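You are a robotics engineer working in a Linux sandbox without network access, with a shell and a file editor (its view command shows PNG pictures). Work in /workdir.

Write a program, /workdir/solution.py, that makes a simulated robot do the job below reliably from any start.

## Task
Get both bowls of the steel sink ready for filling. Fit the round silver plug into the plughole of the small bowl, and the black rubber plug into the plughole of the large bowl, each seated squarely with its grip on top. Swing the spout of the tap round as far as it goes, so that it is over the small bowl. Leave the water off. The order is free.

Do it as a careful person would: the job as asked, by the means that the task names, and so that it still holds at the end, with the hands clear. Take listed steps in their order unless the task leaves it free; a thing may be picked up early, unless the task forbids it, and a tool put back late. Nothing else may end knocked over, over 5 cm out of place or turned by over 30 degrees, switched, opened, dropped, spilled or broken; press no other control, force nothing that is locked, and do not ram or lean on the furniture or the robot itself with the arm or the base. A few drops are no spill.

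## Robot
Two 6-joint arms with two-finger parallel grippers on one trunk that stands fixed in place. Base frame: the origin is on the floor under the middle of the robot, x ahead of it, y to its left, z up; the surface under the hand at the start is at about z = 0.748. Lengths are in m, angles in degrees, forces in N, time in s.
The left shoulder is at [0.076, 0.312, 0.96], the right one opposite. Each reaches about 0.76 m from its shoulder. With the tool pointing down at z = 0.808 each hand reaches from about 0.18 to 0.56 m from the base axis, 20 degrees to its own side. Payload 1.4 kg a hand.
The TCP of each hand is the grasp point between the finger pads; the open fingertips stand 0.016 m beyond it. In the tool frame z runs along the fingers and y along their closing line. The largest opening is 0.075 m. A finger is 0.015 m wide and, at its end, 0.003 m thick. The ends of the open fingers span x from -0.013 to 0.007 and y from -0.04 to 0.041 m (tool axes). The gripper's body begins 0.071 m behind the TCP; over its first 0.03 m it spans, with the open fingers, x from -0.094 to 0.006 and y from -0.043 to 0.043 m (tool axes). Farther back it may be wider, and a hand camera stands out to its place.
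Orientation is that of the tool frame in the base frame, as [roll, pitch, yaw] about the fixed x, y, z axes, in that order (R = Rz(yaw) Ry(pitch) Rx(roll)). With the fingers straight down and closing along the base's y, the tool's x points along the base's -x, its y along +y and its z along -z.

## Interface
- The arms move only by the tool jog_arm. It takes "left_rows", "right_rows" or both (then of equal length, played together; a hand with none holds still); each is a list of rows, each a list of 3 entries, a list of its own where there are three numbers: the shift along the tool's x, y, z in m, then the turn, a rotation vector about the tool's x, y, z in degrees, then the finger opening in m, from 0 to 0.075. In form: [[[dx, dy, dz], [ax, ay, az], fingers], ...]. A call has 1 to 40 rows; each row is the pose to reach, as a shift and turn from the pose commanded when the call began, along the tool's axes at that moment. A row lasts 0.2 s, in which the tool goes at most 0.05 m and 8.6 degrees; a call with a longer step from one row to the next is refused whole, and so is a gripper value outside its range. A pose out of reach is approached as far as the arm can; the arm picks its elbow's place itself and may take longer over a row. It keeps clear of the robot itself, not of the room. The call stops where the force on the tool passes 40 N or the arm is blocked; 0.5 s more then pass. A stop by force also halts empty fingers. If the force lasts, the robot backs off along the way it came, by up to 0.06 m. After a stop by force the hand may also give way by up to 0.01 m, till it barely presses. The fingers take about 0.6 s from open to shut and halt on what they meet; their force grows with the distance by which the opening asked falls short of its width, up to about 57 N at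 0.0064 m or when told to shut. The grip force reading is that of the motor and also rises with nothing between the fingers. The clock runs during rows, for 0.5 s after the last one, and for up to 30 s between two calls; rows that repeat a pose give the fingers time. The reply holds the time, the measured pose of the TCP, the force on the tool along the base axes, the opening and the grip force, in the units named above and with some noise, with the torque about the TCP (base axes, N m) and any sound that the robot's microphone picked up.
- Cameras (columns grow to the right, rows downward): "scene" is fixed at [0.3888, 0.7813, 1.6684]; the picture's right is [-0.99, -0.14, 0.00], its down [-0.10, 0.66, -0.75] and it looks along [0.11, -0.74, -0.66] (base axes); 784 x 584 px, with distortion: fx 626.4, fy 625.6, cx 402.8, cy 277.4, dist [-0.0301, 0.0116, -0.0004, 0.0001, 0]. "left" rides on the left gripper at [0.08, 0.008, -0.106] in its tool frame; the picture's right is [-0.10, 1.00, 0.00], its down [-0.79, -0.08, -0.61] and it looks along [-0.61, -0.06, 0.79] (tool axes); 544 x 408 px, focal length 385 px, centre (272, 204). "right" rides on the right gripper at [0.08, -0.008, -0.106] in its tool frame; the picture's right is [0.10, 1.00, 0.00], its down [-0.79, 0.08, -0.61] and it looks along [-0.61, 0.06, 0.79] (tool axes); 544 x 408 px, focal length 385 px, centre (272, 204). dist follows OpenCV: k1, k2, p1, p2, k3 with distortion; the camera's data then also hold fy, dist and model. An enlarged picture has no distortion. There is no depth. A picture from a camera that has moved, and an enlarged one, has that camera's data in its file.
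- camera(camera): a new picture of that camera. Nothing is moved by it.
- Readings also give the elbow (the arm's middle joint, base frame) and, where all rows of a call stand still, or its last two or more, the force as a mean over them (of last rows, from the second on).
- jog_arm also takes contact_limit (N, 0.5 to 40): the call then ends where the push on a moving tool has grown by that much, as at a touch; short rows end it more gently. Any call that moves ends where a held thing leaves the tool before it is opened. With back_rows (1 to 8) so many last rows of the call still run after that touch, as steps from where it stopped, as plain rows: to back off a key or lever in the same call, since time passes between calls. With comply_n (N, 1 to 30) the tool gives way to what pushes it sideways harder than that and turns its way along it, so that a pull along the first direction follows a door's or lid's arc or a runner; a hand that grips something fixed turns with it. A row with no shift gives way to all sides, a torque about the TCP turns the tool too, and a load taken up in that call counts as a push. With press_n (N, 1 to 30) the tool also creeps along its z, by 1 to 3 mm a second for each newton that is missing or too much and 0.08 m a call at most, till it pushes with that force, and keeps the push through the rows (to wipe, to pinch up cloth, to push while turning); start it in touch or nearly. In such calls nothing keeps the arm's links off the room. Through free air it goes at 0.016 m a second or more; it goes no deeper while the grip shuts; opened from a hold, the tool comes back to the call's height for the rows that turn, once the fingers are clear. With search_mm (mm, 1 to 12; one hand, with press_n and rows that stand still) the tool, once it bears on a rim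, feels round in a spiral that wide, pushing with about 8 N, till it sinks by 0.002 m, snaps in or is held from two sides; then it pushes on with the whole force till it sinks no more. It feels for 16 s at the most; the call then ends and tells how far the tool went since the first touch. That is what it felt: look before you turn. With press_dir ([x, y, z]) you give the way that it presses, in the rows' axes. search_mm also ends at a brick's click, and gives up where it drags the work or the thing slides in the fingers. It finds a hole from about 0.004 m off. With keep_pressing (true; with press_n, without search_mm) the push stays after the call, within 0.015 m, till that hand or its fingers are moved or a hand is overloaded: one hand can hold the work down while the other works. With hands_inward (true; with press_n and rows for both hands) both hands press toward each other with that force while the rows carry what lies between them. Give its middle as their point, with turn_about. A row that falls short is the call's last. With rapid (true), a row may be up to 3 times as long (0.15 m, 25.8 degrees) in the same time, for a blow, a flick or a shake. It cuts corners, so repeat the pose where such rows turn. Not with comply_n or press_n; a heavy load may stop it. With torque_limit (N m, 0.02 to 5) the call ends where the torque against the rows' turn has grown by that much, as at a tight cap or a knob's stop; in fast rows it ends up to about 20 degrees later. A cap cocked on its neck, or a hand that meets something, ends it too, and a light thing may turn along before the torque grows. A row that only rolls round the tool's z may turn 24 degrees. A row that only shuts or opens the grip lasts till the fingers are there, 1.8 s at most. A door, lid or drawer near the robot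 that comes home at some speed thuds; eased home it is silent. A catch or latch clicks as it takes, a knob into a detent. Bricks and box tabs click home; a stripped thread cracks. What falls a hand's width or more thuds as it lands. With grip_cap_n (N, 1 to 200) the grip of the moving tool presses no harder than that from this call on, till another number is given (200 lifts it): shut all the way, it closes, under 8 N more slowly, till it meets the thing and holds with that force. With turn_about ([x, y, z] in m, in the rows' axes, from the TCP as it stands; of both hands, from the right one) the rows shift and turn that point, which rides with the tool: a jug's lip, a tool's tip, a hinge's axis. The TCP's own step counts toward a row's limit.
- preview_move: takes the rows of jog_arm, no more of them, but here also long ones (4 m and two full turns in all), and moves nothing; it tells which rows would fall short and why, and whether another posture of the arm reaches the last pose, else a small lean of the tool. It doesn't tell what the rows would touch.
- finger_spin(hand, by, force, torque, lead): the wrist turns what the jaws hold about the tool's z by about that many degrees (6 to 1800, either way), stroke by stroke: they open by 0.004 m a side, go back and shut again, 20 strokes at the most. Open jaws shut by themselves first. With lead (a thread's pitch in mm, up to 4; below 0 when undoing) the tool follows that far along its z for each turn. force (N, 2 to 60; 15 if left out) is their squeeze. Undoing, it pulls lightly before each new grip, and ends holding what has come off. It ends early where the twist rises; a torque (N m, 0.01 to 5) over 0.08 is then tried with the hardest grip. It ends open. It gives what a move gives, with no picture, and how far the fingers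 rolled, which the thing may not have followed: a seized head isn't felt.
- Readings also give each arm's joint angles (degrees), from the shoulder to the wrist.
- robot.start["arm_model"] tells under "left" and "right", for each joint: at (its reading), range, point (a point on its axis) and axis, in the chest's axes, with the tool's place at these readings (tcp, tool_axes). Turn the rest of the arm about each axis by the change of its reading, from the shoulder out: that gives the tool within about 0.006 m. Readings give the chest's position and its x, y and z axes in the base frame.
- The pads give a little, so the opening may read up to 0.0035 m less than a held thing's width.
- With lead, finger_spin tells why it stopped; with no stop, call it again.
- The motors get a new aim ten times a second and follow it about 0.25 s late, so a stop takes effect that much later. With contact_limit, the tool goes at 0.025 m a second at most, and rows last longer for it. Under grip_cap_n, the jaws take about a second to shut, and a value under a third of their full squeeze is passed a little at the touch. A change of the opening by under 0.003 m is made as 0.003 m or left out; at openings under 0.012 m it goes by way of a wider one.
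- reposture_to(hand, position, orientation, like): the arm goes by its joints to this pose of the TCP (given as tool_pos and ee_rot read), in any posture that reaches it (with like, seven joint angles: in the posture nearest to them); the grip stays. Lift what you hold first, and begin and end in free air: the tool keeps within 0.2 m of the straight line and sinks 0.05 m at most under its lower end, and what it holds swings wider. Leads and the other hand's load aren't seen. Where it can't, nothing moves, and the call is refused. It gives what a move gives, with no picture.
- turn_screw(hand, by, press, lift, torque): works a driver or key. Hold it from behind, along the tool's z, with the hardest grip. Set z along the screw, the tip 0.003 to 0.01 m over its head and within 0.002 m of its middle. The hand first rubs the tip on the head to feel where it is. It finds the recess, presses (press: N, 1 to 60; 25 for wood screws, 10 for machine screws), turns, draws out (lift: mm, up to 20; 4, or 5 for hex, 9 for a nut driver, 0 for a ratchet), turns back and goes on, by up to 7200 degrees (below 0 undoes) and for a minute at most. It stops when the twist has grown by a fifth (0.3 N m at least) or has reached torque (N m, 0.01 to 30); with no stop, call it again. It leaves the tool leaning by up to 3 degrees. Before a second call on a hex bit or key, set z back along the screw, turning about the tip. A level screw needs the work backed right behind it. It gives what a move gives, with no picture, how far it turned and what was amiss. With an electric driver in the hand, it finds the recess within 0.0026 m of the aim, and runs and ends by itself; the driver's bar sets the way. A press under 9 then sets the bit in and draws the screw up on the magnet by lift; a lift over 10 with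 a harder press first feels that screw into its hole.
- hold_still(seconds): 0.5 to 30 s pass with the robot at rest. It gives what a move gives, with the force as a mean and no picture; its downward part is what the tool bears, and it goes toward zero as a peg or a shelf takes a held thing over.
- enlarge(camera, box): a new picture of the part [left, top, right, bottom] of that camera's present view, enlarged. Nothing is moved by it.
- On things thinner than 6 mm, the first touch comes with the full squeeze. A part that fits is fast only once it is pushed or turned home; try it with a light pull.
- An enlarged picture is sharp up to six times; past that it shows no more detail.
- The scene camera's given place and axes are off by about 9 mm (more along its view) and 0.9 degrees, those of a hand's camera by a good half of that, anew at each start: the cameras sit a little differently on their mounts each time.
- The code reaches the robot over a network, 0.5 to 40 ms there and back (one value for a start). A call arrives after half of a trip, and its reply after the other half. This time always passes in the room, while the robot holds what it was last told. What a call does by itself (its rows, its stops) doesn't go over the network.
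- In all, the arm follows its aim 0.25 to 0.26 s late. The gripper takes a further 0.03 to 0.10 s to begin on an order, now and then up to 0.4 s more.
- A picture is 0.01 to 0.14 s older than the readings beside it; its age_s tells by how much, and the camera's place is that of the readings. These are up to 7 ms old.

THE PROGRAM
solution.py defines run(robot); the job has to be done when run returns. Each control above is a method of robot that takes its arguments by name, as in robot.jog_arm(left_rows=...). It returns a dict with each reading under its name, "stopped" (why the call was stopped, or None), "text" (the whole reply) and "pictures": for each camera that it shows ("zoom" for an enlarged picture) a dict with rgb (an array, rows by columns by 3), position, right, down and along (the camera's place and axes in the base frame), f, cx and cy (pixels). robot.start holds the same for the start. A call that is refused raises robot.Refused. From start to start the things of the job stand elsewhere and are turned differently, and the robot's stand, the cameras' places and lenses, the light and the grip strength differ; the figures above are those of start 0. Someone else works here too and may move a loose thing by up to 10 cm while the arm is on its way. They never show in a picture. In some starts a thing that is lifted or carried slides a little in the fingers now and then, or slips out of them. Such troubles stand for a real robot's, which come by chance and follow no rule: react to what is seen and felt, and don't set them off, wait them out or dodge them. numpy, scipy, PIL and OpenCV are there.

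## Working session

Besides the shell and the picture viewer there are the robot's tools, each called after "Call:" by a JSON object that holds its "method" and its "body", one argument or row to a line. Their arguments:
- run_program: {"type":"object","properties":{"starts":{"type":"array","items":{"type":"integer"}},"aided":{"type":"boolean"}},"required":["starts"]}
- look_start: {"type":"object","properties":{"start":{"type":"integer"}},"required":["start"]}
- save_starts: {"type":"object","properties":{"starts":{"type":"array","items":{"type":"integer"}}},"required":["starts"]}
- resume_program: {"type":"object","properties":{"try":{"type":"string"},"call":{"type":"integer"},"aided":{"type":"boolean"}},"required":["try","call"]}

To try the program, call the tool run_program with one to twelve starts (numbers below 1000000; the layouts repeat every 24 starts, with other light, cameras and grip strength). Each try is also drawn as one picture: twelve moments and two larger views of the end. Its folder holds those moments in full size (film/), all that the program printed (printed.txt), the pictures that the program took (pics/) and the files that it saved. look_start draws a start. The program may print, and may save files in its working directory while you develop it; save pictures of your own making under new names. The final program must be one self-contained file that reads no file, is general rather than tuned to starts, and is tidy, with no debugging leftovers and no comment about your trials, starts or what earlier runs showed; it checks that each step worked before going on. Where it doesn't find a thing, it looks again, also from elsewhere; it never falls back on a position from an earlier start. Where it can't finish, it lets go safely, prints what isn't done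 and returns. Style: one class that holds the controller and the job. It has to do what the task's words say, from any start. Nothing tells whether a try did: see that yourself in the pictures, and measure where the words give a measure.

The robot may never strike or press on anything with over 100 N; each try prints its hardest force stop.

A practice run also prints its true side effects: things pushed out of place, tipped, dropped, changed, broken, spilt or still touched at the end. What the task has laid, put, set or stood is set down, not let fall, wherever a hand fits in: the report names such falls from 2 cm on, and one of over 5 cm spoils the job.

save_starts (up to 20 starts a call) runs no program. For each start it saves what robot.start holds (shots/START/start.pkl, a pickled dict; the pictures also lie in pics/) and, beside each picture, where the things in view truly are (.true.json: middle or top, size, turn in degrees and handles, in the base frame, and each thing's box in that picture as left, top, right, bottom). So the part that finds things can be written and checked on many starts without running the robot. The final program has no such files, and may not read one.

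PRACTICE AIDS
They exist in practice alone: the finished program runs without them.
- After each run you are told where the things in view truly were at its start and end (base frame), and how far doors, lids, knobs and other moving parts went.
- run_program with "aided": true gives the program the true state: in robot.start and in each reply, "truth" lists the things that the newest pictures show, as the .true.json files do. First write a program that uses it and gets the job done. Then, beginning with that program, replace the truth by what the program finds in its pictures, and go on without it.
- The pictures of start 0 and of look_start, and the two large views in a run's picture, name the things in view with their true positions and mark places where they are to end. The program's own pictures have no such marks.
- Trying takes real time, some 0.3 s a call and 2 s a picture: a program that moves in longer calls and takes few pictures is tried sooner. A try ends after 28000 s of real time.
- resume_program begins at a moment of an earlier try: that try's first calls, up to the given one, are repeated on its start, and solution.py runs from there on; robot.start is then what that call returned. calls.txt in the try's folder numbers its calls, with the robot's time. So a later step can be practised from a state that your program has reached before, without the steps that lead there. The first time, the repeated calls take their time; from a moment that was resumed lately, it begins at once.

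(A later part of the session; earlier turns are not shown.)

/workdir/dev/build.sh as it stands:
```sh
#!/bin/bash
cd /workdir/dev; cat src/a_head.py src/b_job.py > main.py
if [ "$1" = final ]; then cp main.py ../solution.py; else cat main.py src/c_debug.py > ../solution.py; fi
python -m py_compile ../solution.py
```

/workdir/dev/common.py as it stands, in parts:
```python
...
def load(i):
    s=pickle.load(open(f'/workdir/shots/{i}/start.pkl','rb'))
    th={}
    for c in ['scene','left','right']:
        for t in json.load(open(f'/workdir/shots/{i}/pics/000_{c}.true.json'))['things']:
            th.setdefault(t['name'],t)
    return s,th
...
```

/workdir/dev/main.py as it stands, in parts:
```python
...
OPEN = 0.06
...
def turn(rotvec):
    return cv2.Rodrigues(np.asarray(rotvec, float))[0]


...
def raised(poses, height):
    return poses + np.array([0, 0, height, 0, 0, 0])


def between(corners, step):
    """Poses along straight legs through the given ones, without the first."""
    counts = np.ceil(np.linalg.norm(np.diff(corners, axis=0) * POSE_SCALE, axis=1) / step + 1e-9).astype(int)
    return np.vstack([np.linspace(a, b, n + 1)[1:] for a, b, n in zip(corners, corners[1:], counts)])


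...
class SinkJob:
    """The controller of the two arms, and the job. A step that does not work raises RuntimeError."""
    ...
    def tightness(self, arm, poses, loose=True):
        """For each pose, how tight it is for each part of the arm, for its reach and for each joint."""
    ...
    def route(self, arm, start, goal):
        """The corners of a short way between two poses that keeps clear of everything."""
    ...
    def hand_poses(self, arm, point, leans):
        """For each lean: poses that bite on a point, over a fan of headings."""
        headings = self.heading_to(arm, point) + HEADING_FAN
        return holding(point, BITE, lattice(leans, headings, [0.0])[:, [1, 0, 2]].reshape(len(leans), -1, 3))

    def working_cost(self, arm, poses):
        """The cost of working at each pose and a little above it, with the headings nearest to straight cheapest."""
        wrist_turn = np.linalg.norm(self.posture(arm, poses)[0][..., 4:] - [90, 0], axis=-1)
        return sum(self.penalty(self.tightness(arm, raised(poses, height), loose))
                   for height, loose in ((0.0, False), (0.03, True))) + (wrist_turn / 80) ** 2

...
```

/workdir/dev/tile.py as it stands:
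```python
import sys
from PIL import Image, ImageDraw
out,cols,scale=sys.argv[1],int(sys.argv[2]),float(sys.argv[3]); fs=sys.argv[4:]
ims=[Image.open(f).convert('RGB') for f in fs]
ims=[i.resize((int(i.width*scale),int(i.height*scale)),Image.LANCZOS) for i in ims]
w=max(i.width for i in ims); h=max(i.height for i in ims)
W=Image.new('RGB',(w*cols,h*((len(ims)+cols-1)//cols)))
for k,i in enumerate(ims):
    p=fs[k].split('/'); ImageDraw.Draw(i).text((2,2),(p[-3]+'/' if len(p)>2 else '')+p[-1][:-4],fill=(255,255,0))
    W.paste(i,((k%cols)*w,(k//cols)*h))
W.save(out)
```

Call:
{"method": "run_program", "body": {
  "starts": [200,201,202,203,204,205,206,207,208,209,210,211]
}}

```text
start 200: the program ran to its end; ended at 257 s after 172 calls; force stops 0; side effects: none; picture: runs/025_start200/film.png
truly, at the start (base frame, m): plug middle [0.48, 0.425, 0.919], turned -13.0 degrees; small bowl plughole top [0.555, 0.0, 0.748], turned -90.0 degrees; large bowl plug middle [0.625, -0.381, 0.776], turned 96.0 degrees; large bowl plughole top [0.585, -0.405, 0.748], turned -90.0 degrees; tap spout middle [0.664, -0.243, 1.017], turned to 50.0 degrees (shut 0.0, open 115.0); garden spray trigger middle [0.065, -0.757, 1.018], turned to -0.0 degrees (shut 0.0, open 20.0); dish liquid bottle middle [0.28, -0.755, 0.852], turned -100.0 degrees; garden spray bottle middle [0.096, -0.766, 0.918], turned -105.0 degrees; lemon cleaner bottle middle [0.243, -0.896, 0.893], turned -10.0 degrees
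truly, at the end (base frame, m): plug middle [0.556, -0.001, 0.761], turned -73.0 degrees; small bowl plughole top [0.555, 0.0, 0.748], turned -90.0 degrees; large bowl plug middle [0.585, -0.406, 0.776], turned 84.0 degrees; large bowl plughole top [0.585, -0.405, 0.748], turned -90.0 degrees; tap spout middle [0.685, -0.094, 1.017], turned to 115.0 degrees (shut 0.0, open 115.0); garden spray trigger middle [0.065, -0.757, 1.018], turned to -0.0 degrees (shut 0.0, open 20.0); dish liquid bottle middle [0.28, -0.755, 0.852], turned -100.0 degrees
truly, parts that move: tap spout turns from 0 (shut) to 115 (open) degrees: 50 at the start, 50 to 115 on the way, 115 at the end; garden spray trigger turns from 0 (shut) to 20 (open) degrees: -0 at the start, -0 to -0 on the way, -0 at the end; mixer tap lever turns from 0 (shut) to 28 (open) degrees: -0 at the start, -0 to -0 on the way, -0 at the end
Done.

start 201: the program ran to its end; ended at 237 s after 142 calls; force stops 0; side effects: none; picture: runs/025_start201/film.png
truly, at the start (base frame, m): plug middle [0.423, 0.442, 0.919], turned -91.0 degrees; small bowl plughole top [0.555, 0.2, 0.748], turned -90.0 degrees; large bowl plug middle [0.647, -0.178, 0.776], turned 9.0 degrees; large bowl plughole top [0.585, -0.205, 0.748], turned -90.0 degrees; tap spout middle [0.664, -0.043, 1.017], turned to 50.0 degrees (shut 0.0, open 115.0); pot scraper middle [0.683, -0.084, 0.815], turned -90.0 degrees; dish liquid bottle middle [0.28, -0.555, 0.852], turned -100.0 degrees; mixer tap lever middle [0.787, 0.006, 1.009], turned to -0.0 degrees (shut 0.0, open 28.0)
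truly, at the end (base frame, m): plug middle [0.554, 0.2, 0.761], turned -128.0 degrees; small bowl plughole top [0.555, 0.2, 0.748], turned -90.0 degrees; large bowl plug middle [0.588, -0.204, 0.776], turned 26.0 degrees; large bowl plughole top [0.585, -0.205, 0.748], turned -90.0 degrees; tap spout middle [0.685, 0.106, 1.017], turned to 115.0 degrees (shut 0.0, open 115.0); garden spray trigger middle [0.065, -0.557, 1.018], turned to -0.0 degrees (shut 0.0, open 20.0); dish liquid bottle middle [0.28, -0.555, 0.852], turned -100.0 degrees; garden spray bottle middle [0.096, -0.566, 0.918], turned -105.0 degrees; lemon cleaner bottle middle [0.243, -0.696, 0.893], turned -10.0 degrees
truly, parts that move: tap spout turns from 0 (shut) to 115 (open) degrees: 50 at the start, 50 to 115 on the way, 115 at the end; mixer tap lever turns from 0 (shut) to 28 (open) degrees: -0 at the start, -0 to -0 on the way, -0 at the end; garden spray trigger turns from 0 (shut) to 20 (open) degrees: -0 at the start, -0 to -0 on the way, -0 at the end
Done.

start 202: the program ran to its end; ended at 244 s after 147 calls; force stops 0; side effects: none; picture: runs/025_start202/film.png
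truly, at the start (base frame, m): plug middle [0.474, 0.344, 0.919], turned -43.0 degrees; small bowl plughole top [0.605, 0.15, 0.748], turned -90.0 degrees; large bowl plug middle [0.665, -0.283, 0.776], turned -108.0 degrees; large bowl plughole top [0.635, -0.255, 0.748], turned -90.0 degrees; tap spout middle [0.714, -0.093, 1.017], turned to 50.0 degrees (shut 0.0, open 115.0)
truly, at the end (base frame, m): plug middle [0.605, 0.152, 0.761], turned -83.0 degrees; small bowl plughole top [0.605, 0.15, 0.748], turned -90.0 degrees; large bowl plug middle [0.636, -0.255, 0.776], turned -89.0 degrees; large bowl plughole top [0.635, -0.255, 0.748], turned -90.0 degrees; tap spout middle [0.735, 0.056, 1.017], turned to 115.0 degrees (shut 0.0, open 115.0); dish liquid bottle middle [0.33, -0.605, 0.852], turned -100.0 degrees
truly, parts that move: tap spout turns from 0 (shut) to 115 (open) degrees: 50 at the start, 50 to 115 on the way, 115 at the end; mixer tap lever turns from 0 (shut) to 28 (open) degrees: -0 at the start, -0 to -0 on the way, -0 at the end
Done.

start 203: the program ran to its end; ended at 298 s after 195 calls; force stops 0; side effects: none; picture: runs/025_start203/film.png
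truly, at the start (base frame, m): plug middle [0.503, 0.254, 0.919], turned -85.0 degrees; small bowl plughole top [0.605, 0.05, 0.748], turned -90.0 degrees; large bowl plug middle [0.764, -0.358, 0.776], turned 23.0 degrees; large bowl plughole top [0.635, -0.355, 0.748], turned -90.0 degrees; tap spout middle [0.714, -0.193, 1.017], turned to 50.0 degrees (shut 0.0, open 115.0); dish liquid bottle middle [0.33, -0.705, 0.852], turned -100.0 degrees; pot scraper middle [0.733, -0.234, 0.815], turned -90.0 degrees; garden spray bottle middle [0.146, -0.716, 0.918], turned -105.0 degrees
truly, at the end (base frame, m): plug middle [0.604, 0.05, 0.761], turned -118.0 degrees; small bowl plughole top [0.605, 0.05, 0.748], turned -90.0 degrees; large bowl plug middle [0.632, -0.354, 0.776], turned -3.0 degrees; large bowl plughole top [0.635, -0.355, 0.748], turned -90.0 degrees; tap spout middle [0.735, -0.044, 1.017], turned to 115.0 degrees (shut 0.0, open 115.0); garden spray trigger middle [0.115, -0.707, 1.018], turned to -0.0 degrees (shut 0.0, open 20.0); dish liquid bottle middle [0.33, -0.705, 0.852], turned -100.0 degrees; garden spray bottle middle [0.146, -0.716, 0.918], turned -105.0 degrees
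truly, parts that move: tap spout turns from 0 (shut) to 115 (open) degrees: 50 at the start, 50 to 115 on the way, 115 at the end; mixer tap lever turns from 0 (shut) to 28 (open) degrees: -0 at the start, -0 to -0 on the way, -0 at the end; garden spray trigger turns from 0 (shut) to 20 (open) degrees: -0 at the start, -0 to -0 on the way, -0 at the end
Done.

start 204: the program ran to its end; ended at 315 s after 212 calls; force stops 0; side effects: none; picture: runs/025_start204/film.png
truly, at the start (base frame, m): plug middle [0.499, 0.48, 0.919], turned -138.0 degrees; small bowl plughole top [0.605, 0.25, 0.748], turned -90.0 degrees; large bowl plug middle [0.69, -0.141, 0.776], turned 32.0 degrees; large bowl plughole top [0.635, -0.155, 0.748], turned -90.0 degrees; tap spout middle [0.714, 0.007, 1.017], turned to 50.0 degrees (shut 0.0, open 115.0); dish liquid bottle middle [0.33, -0.505, 0.852], turned -100.0 degrees; garden spray bottle middle [0.146, -0.516, 0.918], turned -105.0 degrees; garden spray trigger middle [0.115, -0.507, 1.018], turned to -0.0 degrees (shut 0.0, open 20.0); lemon cleaner bottle middle [0.293, -0.646, 0.893], turned -10.0 degrees; comb middle [0.015, -0.611, 0.798], turned -8.0 degrees; hair brush middle [0.05, -0.626, 0.778], turned -4.0 degrees
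truly, at the end (base frame, m): plug middle [0.609, 0.248, 0.761], turned 169.0 degrees; small bowl plughole top [0.605, 0.25, 0.748], turned -90.0 degrees; large bowl plug middle [0.635, -0.154, 0.776], turned 46.0 degrees; large bowl plughole top [0.635, -0.155, 0.748], turned -90.0 degrees; tap spout middle [0.735, 0.156, 1.017], turned to 115.0 degrees (shut 0.0, open 115.0); garden spray trigger middle [0.115, -0.507, 1.018], turned to -0.0 degrees (shut 0.0, open 20.0); garden spray bottle middle [0.146, -0.516, 0.918], turned -105.0 degrees; dish liquid bottle middle [0.33, -0.505, 0.852], turned -100.0 degrees; lemon cleaner bottle middle [0.293, -0.646, 0.893], turned -10.0 degrees; comb middle [0.015, -0.611, 0.798], turned -8.0 degrees; hair brush middle [0.05, -0.626, 0.778], turned -4.0 degrees
truly, parts that move: tap spout turns from 0 (shut) to 115 (open) degrees: 50 at the start, 50 to 115 on the way, 115 at the end; garden spray trigger turns from 0 (shut) to 20 (open) degrees: -0 at the start, -0 to -0 on the way, -0 at the end; mixer tap lever turns from 0 (shut) to 28 (open) degrees: -0 at the start, -0 to -0 on the way, -0 at the end
right arm: the right hand has no clear way
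Done.

start 205: the program ran to its end; ended at 245 s after 146 calls; force stops 0; side effects: none; picture: runs/025_start205/film.png
truly, at the start (base frame, m): plug middle [0.6, 0.32, 0.919], turned 163.0 degrees; small bowl plughole top [0.605, 0.1, 0.748], turned -90.0 degrees; large bowl plug middle [0.717, -0.352, 0.776], turned 108.0 degrees; large bowl plughole top [0.635, -0.305, 0.748], turned -90.0 degrees; tap spout middle [0.714, -0.143, 1.017], turned to 50.0 degrees (shut 0.0, open 115.0); dish liquid bottle middle [0.33, -0.655, 0.852], turned -100.0 degrees; garden spray bottle middle [0.146, -0.666, 0.918], turned -105.0 degrees; garden spray trigger middle [0.115, -0.657, 1.018], turned to -0.0 degrees (shut 0.0, open 20.0); pot scraper middle [0.733, -0.184, 0.815], turned -90.0 degrees
truly, at the end (base frame, m): plug middle [0.605, 0.102, 0.761], turned 131.0 degrees; small bowl plughole top [0.605, 0.1, 0.748], turned -90.0 degrees; large bowl plug middle [0.634, -0.306, 0.776], turned 141.0 degrees; large bowl plughole top [0.635, -0.305, 0.748], turned -90.0 degrees; tap spout middle [0.735, 0.006, 1.017], turned to 115.0 degrees (shut 0.0, open 115.0); garden spray trigger middle [0.115, -0.657, 1.018], turned to -0.0 degrees (shut 0.0, open 20.0); garden spray bottle middle [0.146, -0.666, 0.918], turned -105.0 degrees; dish liquid bottle middle [0.33, -0.655, 0.852], turned -100.0 degrees; lemon cleaner bottle middle [0.293, -0.796, 0.893], turned -10.0 degrees
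truly, parts that move: tap spout turns from 0 (shut) to 115 (open) degrees: 50 at the start, 50 to 115 on the way, 115 at the end; garden spray trigger turns from 0 (shut) to 20 (open) degrees: -0 at the start, -0 to -0 on the way, -0 at the end; mixer tap lever turns from 0 (shut) to 28 (open) degrees: -0 at the start, -0 to -0 on the way, -0 at the end
Done.

start 206: the program ran to its end; ended at 259 s after 161 calls; force stops 0; side effects: none; picture: runs/025_start206/film.png
truly, at the start (base frame, m): plug middle [0.438, 0.533, 0.919], turned 31.0 degrees; small bowl plughole top [0.555, 0.15, 0.748], turned -90.0 degrees; large bowl plug middle [0.576, -0.24, 0.776], turned -47.0 degrees; large bowl plughole top [0.585, -0.255, 0.748], turned -90.0 degrees; tap spout middle [0.664, -0.093, 1.017], turned to 50.0 degrees (shut 0.0, open 115.0); pot scraper middle [0.683, -0.134, 0.815], turned -90.0 degrees; dish liquid bottle middle [0.28, -0.605, 0.852], turned -100.0 degrees; mixer tap lever middle [0.787, -0.044, 1.009], turned to -0.0 degrees (shut 0.0, open 28.0)
truly, at the end (base frame, m): plug middle [0.553, 0.15, 0.761], turned -28.0 degrees; small bowl plughole top [0.555, 0.15, 0.748], turned -90.0 degrees; large bowl plug middle [0.585, -0.256, 0.776], turned -49.0 degrees; large bowl plughole top [0.585, -0.255, 0.748], turned -90.0 degrees; tap spout middle [0.685, 0.056, 1.017], turned to 115.0 degrees (shut 0.0, open 115.0); garden spray trigger middle [0.065, -0.607, 1.018], turned to -0.0 degrees (shut 0.0, open 20.0); dish liquid bottle middle [0.28, -0.605, 0.852], turned -100.0 degrees; garden spray bottle middle [0.096, -0.616, 0.918], turned -105.0 degrees; lemon cleaner bottle middle [0.243, -0.746, 0.893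], turned -10.0 degrees
truly, parts that move: tap spout turns from 0 (shut) to 115 (open) degrees: 50 at the start, 50 to 115 on the way, 115 at the end; mixer tap lever turns from 0 (shut) to 28 (open) degrees: -0 at the start, -0 to -0 on the way, -0 at the end; garden spray trigger turns from 0 (shut) to 20 (open) degrees: -0 at the start, -0 to -0 on the way, -0 at the end
Done.

start 207: the program ran to its end; ended at 230 s after 147 calls; force stops 0; side effects: none; picture: runs/025_start207/film.png
truly, at the start (base frame, m): plug middle [0.512, 0.318, 0.919], turned 82.0 degrees; small bowl plughole top [0.555, 0.1, 0.748], turned -90.0 degrees; large bowl plug middle [0.651, -0.392, 0.776], turned -28.0 degrees; large bowl plughole top [0.585, -0.305, 0.748], turned -90.0 degrees; tap spout middle [0.664, -0.143, 1.017], turned to 50.0 degrees (shut 0.0, open 115.0); pot scraper middle [0.683, -0.184, 0.815], turned -90.0 degrees; mixer tap lever middle [0.787, -0.094, 1.009], turned to -0.0 degrees (shut 0.0, open 28.0); dish liquid bottle middle [0.28, -0.655, 0.852], turned -100.0 degrees
truly, at the end (base frame, m): plug middle [0.553, 0.101, 0.761], turned 47.0 degrees; small bowl plughole top [0.555, 0.1, 0.748], turned -90.0 degrees; large bowl plug middle [0.586, -0.305, 0.776], turned 1.0 degrees; large bowl plughole top [0.585, -0.305, 0.748], turned -90.0 degrees; tap spout middle [0.685, 0.006, 1.017], turned to 115.0 degrees (shut 0.0, open 115.0); garden spray trigger middle [0.065, -0.657, 1.018], turned to -0.0 degrees (shut 0.0, open 20.0); dish liquid bottle middle [0.28, -0.655, 0.852], turned -100.0 degrees; garden spray bottle middle [0.096, -0.666, 0.918], turned -105.0 degrees; lemon cleaner bottle middle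 [0.243, -0.796, 0.893], turned -10.0 degrees
truly, parts that move: tap spout turns from 0 (shut) to 115 (open) degrees: 50 at the start, 50 to 115 on the way, 115 at the end; mixer tap lever turns from 0 (shut) to 28 (open) degrees: -0 at the start, -0 to -0 on the way, -0 at the end; garden spray trigger turns from 0 (shut) to 20 (open) degrees: -0 at the start, -0 to -0 on the way, -0 at the end
Done.

start 208: the program ran to its end; ended at 222 s after 147 calls; force stops 0; side effects: none; picture: runs/025_start208/film.png
truly, at the start (base frame, m): plug middle [0.474, 0.393, 0.919], turned 23.0 degrees; small bowl plughole top [0.555, 0.1, 0.748], turned -90.0 degrees; large bowl plug middle [0.607, -0.304, 0.776], turned -104.0 degrees; large bowl plughole top [0.585, -0.305, 0.748], turned -90.0 degrees; tap spout middle [0.664, -0.143, 1.017], turned to 50.0 degrees (shut 0.0, open 115.0); pot scraper middle [0.683, -0.184, 0.815], turned -90.0 degrees; mixer tap lever middle [0.787, -0.094, 1.009], turned to -0.0 degrees (shut 0.0, open 28.0); dish liquid bottle middle [0.28, -0.655, 0.852], turned -100.0 degrees
truly, at the end (base frame, m): plug middle [0.554, 0.101, 0.761], turned -25.0 degrees; small bowl plughole top [0.555, 0.1, 0.748], turned -90.0 degrees; large bowl plug middle [0.587, -0.306, 0.776], turned -104.0 degrees; large bowl plughole top [0.585, -0.305, 0.748], turned -90.0 degrees; tap spout middle [0.685, 0.006, 1.017], turned to 115.0 degrees (shut 0.0, open 115.0); dish liquid bottle middle [0.28, -0.655, 0.852], turned -100.0 degrees; garden spray trigger middle [0.065, -0.657, 1.018], turned to -0.0 degrees (shut 0.0, open 20.0); garden spray bottle middle [0.096, -0.666, 0.918], turned -105.0 degrees;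 lemon cleaner bottle middle [0.243, -0.796, 0.893], turned -10.0 degrees
truly, parts that move: tap spout turns from 0 (shut) to 115 (open) degrees: 50 at the start, 50 to 115 on the way, 115 at the end; mixer tap lever turns from 0 (shut) to 28 (open) degrees: -0 at the start, -0 to -0 on the way, -0 at the end; garden spray trigger turns from 0 (shut) to 20 (open) degrees: -0 at the start, -0 to -0 on the way, -0 at the end
Done.

start 209: the program ran to its end; ended at 236 s after 161 calls; force stops 0; side effects: none; picture: runs/025_start209/film.png
truly, at the start (base frame, m): plug middle [0.502, 0.316, 0.919], turned 12.0 degrees; small bowl plughole top [0.555, 0.0, 0.748], turned -90.0 degrees; large bowl plug middle [0.637, -0.363, 0.776], turned 2.0 degrees; large bowl plughole top [0.585, -0.405, 0.748], turned -90.0 degrees; tap spout middle [0.664, -0.243, 1.017], turned to 50.0 degrees (shut 0.0, open 115.0); dish liquid bottle middle [0.28, -0.755, 0.852], turned -100.0 degrees
truly, at the end (base frame, m): plug middle [0.553, 0.0, 0.761], turned -21.0 degrees; small bowl plughole top [0.555, 0.0, 0.748], turned -90.0 degrees; large bowl plug middle [0.586, -0.405, 0.776], turned -13.0 degrees; large bowl plughole top [0.585, -0.405, 0.748], turned -90.0 degrees; tap spout middle [0.685, -0.094, 1.017], turned to 115.0 degrees (shut 0.0, open 115.0)
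truly, parts that move: tap spout turns from 0 (shut) to 115 (open) degrees: 50 at the start, 50 to 115 on the way, 115 at the end; mixer tap lever turns from 0 (shut) to 28 (open) degrees: -0 at the start, -0 to -0 on the way, -0 at the end
Done.

start 210: the program ran to its end; ended at 213 s after 137 calls; force stops 0; side effects: none; picture: runs/025_start210/film.png
truly, at the start (base frame, m): plug middle [0.501, 0.371, 0.919], turned 117.0 degrees; small bowl plughole top [0.555, 0.1, 0.748], turned -90.0 degrees; large bowl plug middle [0.575, -0.269, 0.776], turned 169.0 degrees; large bowl plughole top [0.585, -0.305, 0.748], turned -90.0 degrees; tap spout middle [0.664, -0.143, 1.017], turned to 50.0 degrees (shut 0.0, open 115.0); pot scraper middle [0.683, -0.184, 0.815], turned -90.0 degrees; mixer tap lever middle [0.787, -0.094, 1.009], turned to -0.0 degrees (shut 0.0, open 28.0); dish liquid bottle middle [0.28, -0.655, 0.852], turned -100.0 degrees
truly, at the end (base frame, m): plug middle [0.556, 0.101, 0.761], turned 76.0 degrees; small bowl plughole top [0.555, 0.1, 0.748], turned -90.0 degrees; large bowl plug middle [0.587, -0.305, 0.776], turned 165.0 degrees; large bowl plughole top [0.585, -0.305, 0.748], turned -90.0 degrees; tap spout middle [0.685, 0.006, 1.017], turned to 115.0 degrees (shut 0.0, open 115.0); garden spray trigger middle [0.065, -0.657, 1.018], turned to -0.0 degrees (shut 0.0, open 20.0); dish liquid bottle middle [0.28, -0.655, 0.852], turned -100.0 degrees; garden spray bottle middle [0.096, -0.666, 0.918], turned -105.0 degrees; lemon cleaner bottle middle [0.243, -0.796, 0.893], turned -10.0 degrees
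truly, parts that move: tap spout turns from 0 (shut) to 115 (open) degrees: 50 at the start, 50 to 115 on the way, 115 at the end; mixer tap lever turns from 0 (shut) to 28 (open) degrees: -0 at the start, -0 to -0 on the way, -0 at the end; garden spray trigger turns from 0 (shut) to 20 (open) degrees: -0 at the start, -0 to -0 on the way, -0 at the end
Done.

start 211: the program ran to its end; ended at 266 s after 175 calls; force stops 0; side effects: none; picture: runs/025_start211/film.png
truly, at the start (base frame, m): plug middle [0.531, 0.299, 0.919], turned 24.0 degrees; small bowl plughole top [0.555, 0.1, 0.748], turned -90.0 degrees; large bowl plug middle [0.698, -0.295, 0.776], turned -148.0 degrees; large bowl plughole top [0.585, -0.305, 0.748], turned -90.0 degrees; tap spout middle [0.664, -0.143, 1.017], turned to 50.0 degrees (shut 0.0, open 115.0); pot scraper middle [0.683, -0.184, 0.815], turned -90.0 degrees; mixer tap lever middle [0.787, -0.094, 1.009], turned to -0.0 degrees (shut 0.0, open 28.0); dish liquid bottle middle [0.28, -0.655, 0.852], turned -100.0 degrees
truly, at the end (base frame, m): plug middle [0.556, 0.102, 0.761], turned 5.0 degrees; small bowl plughole top [0.555, 0.1, 0.748], turned -90.0 degrees; large bowl plug middle [0.585, -0.306, 0.776], turned -178.0 degrees; large bowl plughole top [0.585, -0.305, 0.748], turned -90.0 degrees; tap spout middle [0.685, 0.006, 1.017], turned to 115.0 degrees (shut 0.0, open 115.0); garden spray trigger middle [0.065, -0.657, 1.018], turned to -0.0 degrees (shut 0.0, open 20.0); dish liquid bottle middle [0.28, -0.655, 0.852], turned -100.0 degrees; garden spray bottle middle [0.096, -0.666, 0.918], turned -105.0 degrees; lemon cleaner bottle middle [0.243, -0.796, 0.893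], turned -10.0 degrees
truly, parts that move: tap spout turns from 0 (shut) to 115 (open) degrees: 50 at the start, 50 to 115 on the way, 115 at the end; mixer tap lever turns from 0 (shut) to 28 (open) degrees: -0 at the start, -0 to -0 on the way, -0 at the end; garden spray trigger turns from 0 (shut) to 20 (open) degrees: -0 at the start, -0 to -0 on the way, -0 at the end
Done.
```

```bash
cd /workdir/dev; cp ../solution.py final_v1.py; ./build.sh
```

```text
(no output)
```

Call:
{"method": "run_program", "body": {
  "starts": [204]
}}

```text
start 204: the program ran to its end; ended at 236 s after 140 calls; force stops 0; side effects: none; picture: runs/026_start204/film.png
truly, at the start (base frame, m): plug middle [0.499, 0.48, 0.919], turned -138.0 degrees; small bowl plughole top [0.605, 0.25, 0.748], turned -90.0 degrees; large bowl plug middle [0.69, -0.141, 0.776], turned 32.0 degrees; large bowl plughole top [0.635, -0.155, 0.748], turned -90.0 degrees; tap spout middle [0.714, 0.007, 1.017], turned to 50.0 degrees (shut 0.0, open 115.0); dish liquid bottle middle [0.33, -0.505, 0.852], turned -100.0 degrees; garden spray bottle middle [0.146, -0.516, 0.918], turned -105.0 degrees; garden spray trigger middle [0.115, -0.507, 1.018], turned to -0.0 degrees (shut 0.0, open 20.0); lemon cleaner bottle middle [0.293, -0.646, 0.893], turned -10.0 degrees; comb middle [0.015, -0.611, 0.798], turned -8.0 degrees; hair brush middle [0.05, -0.626, 0.778], turned -4.0 degrees
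truly, at the end (base frame, m): plug middle [0.604, 0.249, 0.761], turned 169.0 degrees; small bowl plughole top [0.605, 0.25, 0.748], turned -90.0 degrees; large bowl plug middle [0.636, -0.154, 0.776], turned 47.0 degrees; large bowl plughole top [0.635, -0.155, 0.748], turned -90.0 degrees; tap spout middle [0.735, 0.156, 1.017], turned to 115.0 degrees (shut 0.0, open 115.0); garden spray trigger middle [0.115, -0.507, 1.018], turned to -0.0 degrees (shut 0.0, open 20.0); garden spray bottle middle [0.146, -0.516, 0.918], turned -105.0 degrees; dish liquid bottle middle [0.33, -0.505, 0.852], turned -100.0 degrees; lemon cleaner bottle middle [0.293, -0.646, 0.893], turned -10.0 degrees; comb middle [0.015, -0.611, 0.798], turned -8.0 degrees; hair brush middle [0.05, -0.626, 0.778], turned -4.0 degrees
truly, parts that move: tap spout turns from 0 (shut) to 115 (open) degrees: 50 at the start, 50 to 115 on the way, 115 at the end; garden spray trigger turns from 0 (shut) to 20 (open) degrees: -0 at the start, -0 to -0 on the way, -0 at the end; mixer tap lever turns from 0 (shut) to 28 (open) degrees: -0 at the start, -0 to -0 on the way, -0 at the end
Done.
END [(np.True_, '[-5.2,-1.5,-5.2]'), (np.True_, '[1.3,3.0,-11.2]')] True 139.0 pics 28 t 236.3
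```

```bash
cd /workdir/runs/025_start204; grep -v jog_arm calls.txt | grep -v hold_still | tr '\n' ';'; echo; ls pics | grep png | tr '\n' ' '; cd pics; python /workdir/dev/tile.py /tmp/t.png 5 0.56 $(ls *_left.png | sed -n 3,22p)
```

```text
1 1.9 s enlarge;4 10.8 s enlarge;5 11.7 s enlarge;8 18.3 s camera;13 31.6 s camera;18 41.1 s camera;21 45.0 s camera;24 48.6 s camera;29 54.2 s camera;33 58.7 s camera;36 66.6 s camera;43 73.9 s camera;47 77.9 s camera;56 87.5 s camera;60 91.6 s camera;72 104.4 s camera;77 109.9 s camera;80 119.5 s enlarge;110 167.8 s enlarge;111 168.3 s enlarge;130 202.4 s enlarge;134 210.7 s camera;137 216.4 s camera;145 225.5 s camera;150 230.1 s camera;154 234.4 s camera;157 237.6 s camera;163 243.7 s camera;167 247.7 s camera;179 261.0 s camera;183 264.9 s camera;195 277.9 s camera;200 283.7 s camera;206 299.9 s camera;210 310.1 s camera;212 315.2 s enlarge;
000_left.png 000_right.png 000_scene.png 001_zoom.png 005_zoom.png 006_zoom.png 011_right.png 018_left.png 024_left.png 028_left.png 031_left.png 037_left.png 042_left.png 046_left.png 054_left.png 059_left.png 069_left.png 074_left.png 088_left.png 094_left.png 099_zoom.png 135_zoom.png 136_zoom.png 158_zoom.png 162_right.png 166_right.png 174_right.png 180_right.png 184_right.png 187_right.png 194_right.png 198_right.png 211_right.png 216_right.png 228_right.png 234_right.png 241_left.png 245_right.png 248_zoom.png 
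```

View /tmp/t.png

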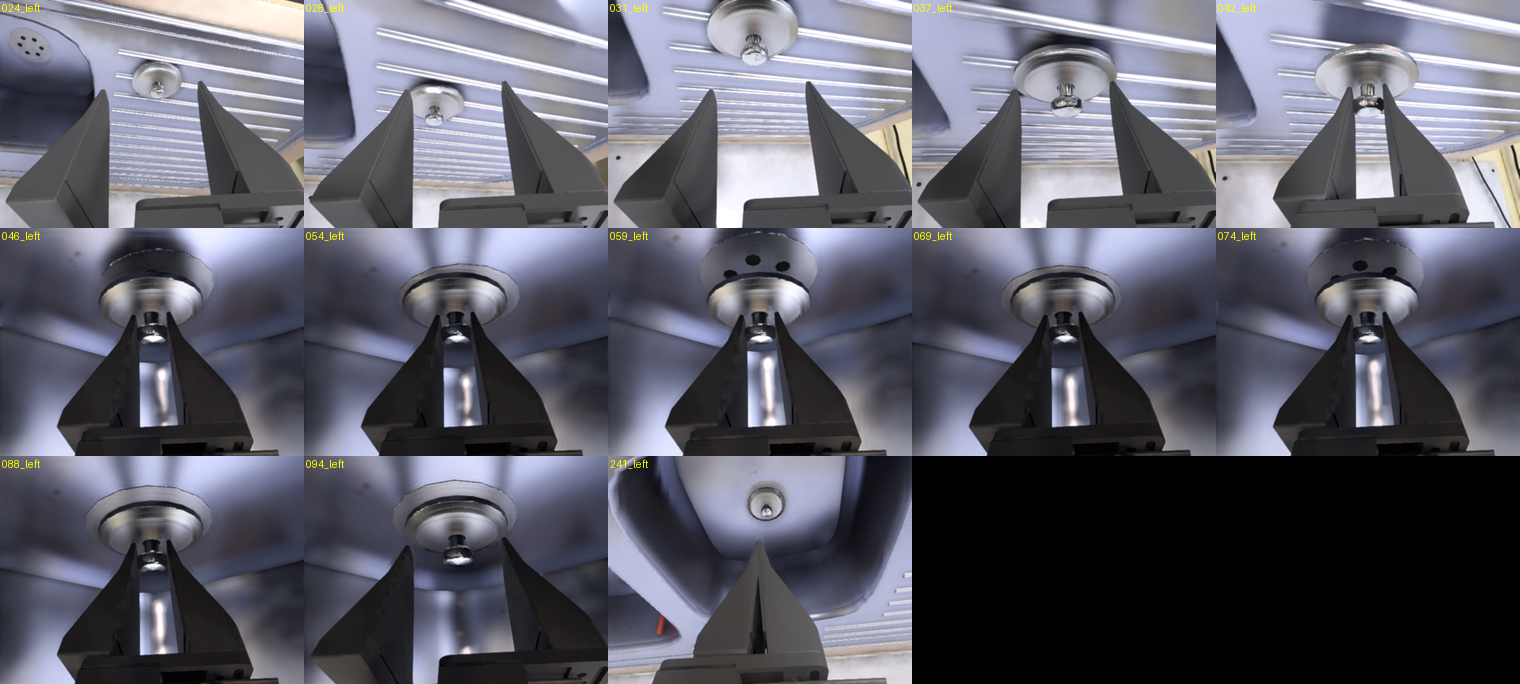

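```bash
cd /workdir/dev; cat t_one.py | head -30; cat > t_exit.py <<'E'
import main as M; from main import *; from common import load
import sys
rng=np.random.default_rng(1); bad=0; n=0; T=[]
for s in (0,3,4,8,9,11,12,14,23):
    st,th=load(s); o=np.array(th['large bowl plughole']['top'])
    for k in (0,1):
      for rep in range(10):
        j=SinkJob(SimpleNamespace(start=st)); plug=j.plugs[k]; arm=plug.arm
        for a in j.arms: a.origin=o+rng.normal(0,0.006,3); a.twist=turn(rng.normal(0,0.04,3))
        j.spout=139. if k else 204.; arm.opening=OPEN
        lean=rng.uniform(15,52) if k else rng.uniform(12,32)
        P=j.hand_poses(arm,plug.hole+plug.knob,np.array([lean]))[0]; p=P[j.working_cost(arm,P).argmin()]
        if j.tightness(arm,p,False).max()>0.8: continue
        plug.foot=plug.hole.copy(); start=raised(p,0.043); rest=np.r_[[0.27, 0.38 * arm.sign, 1.05] - arm.origin, 20 * arm.sign, 25, 0]; n+=1
        try: r=j.route(arm,start,rest); T.append(j.tightness(arm,between(r,.006)).max())
        except RuntimeError: bad+=1; print(s,k,start.round(3),j.tightness(arm,start).max().round(2),j.tightness(arm,rest).max().round(2))
print(bad,n,np.percentile(T,[50,90,99]).round(2))
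E
python t_exit.py
```

```text
import sys; A=sys.argv[1:]; sys.argv=sys.argv[:1]
from fake import *
i,which,x,y=int(A[0]),int(A[1]),float(A[2]),float(A[3])
st,th=load(i); o=np.array(th['large bowl plughole']['top']); f=np.array([x,y,RIM+RIB if which==0 else 0])
r=Fake(st); j=J(r); r.job=j; j.o=o; j.note=[]; j.tr=0; j.T={'silver plug':f,'black plug':f}
for a in j.arms: j.calibrate_hand(a); a.doubt=0
j.locate_sink(); j.spout=205; j.withdraw(); j.spout=[205,140][which]; p=j.plugs[which]; p.foot=f; j.note=[]
j.work_on_plug(p); print(*j.note[:40])
0 155 [0.23 0.61 0.91]
```

```bash
cd /workdir/dev; ./build.sh final; cmp ../solution.py final_v1.py && echo same
```

```text
same
```

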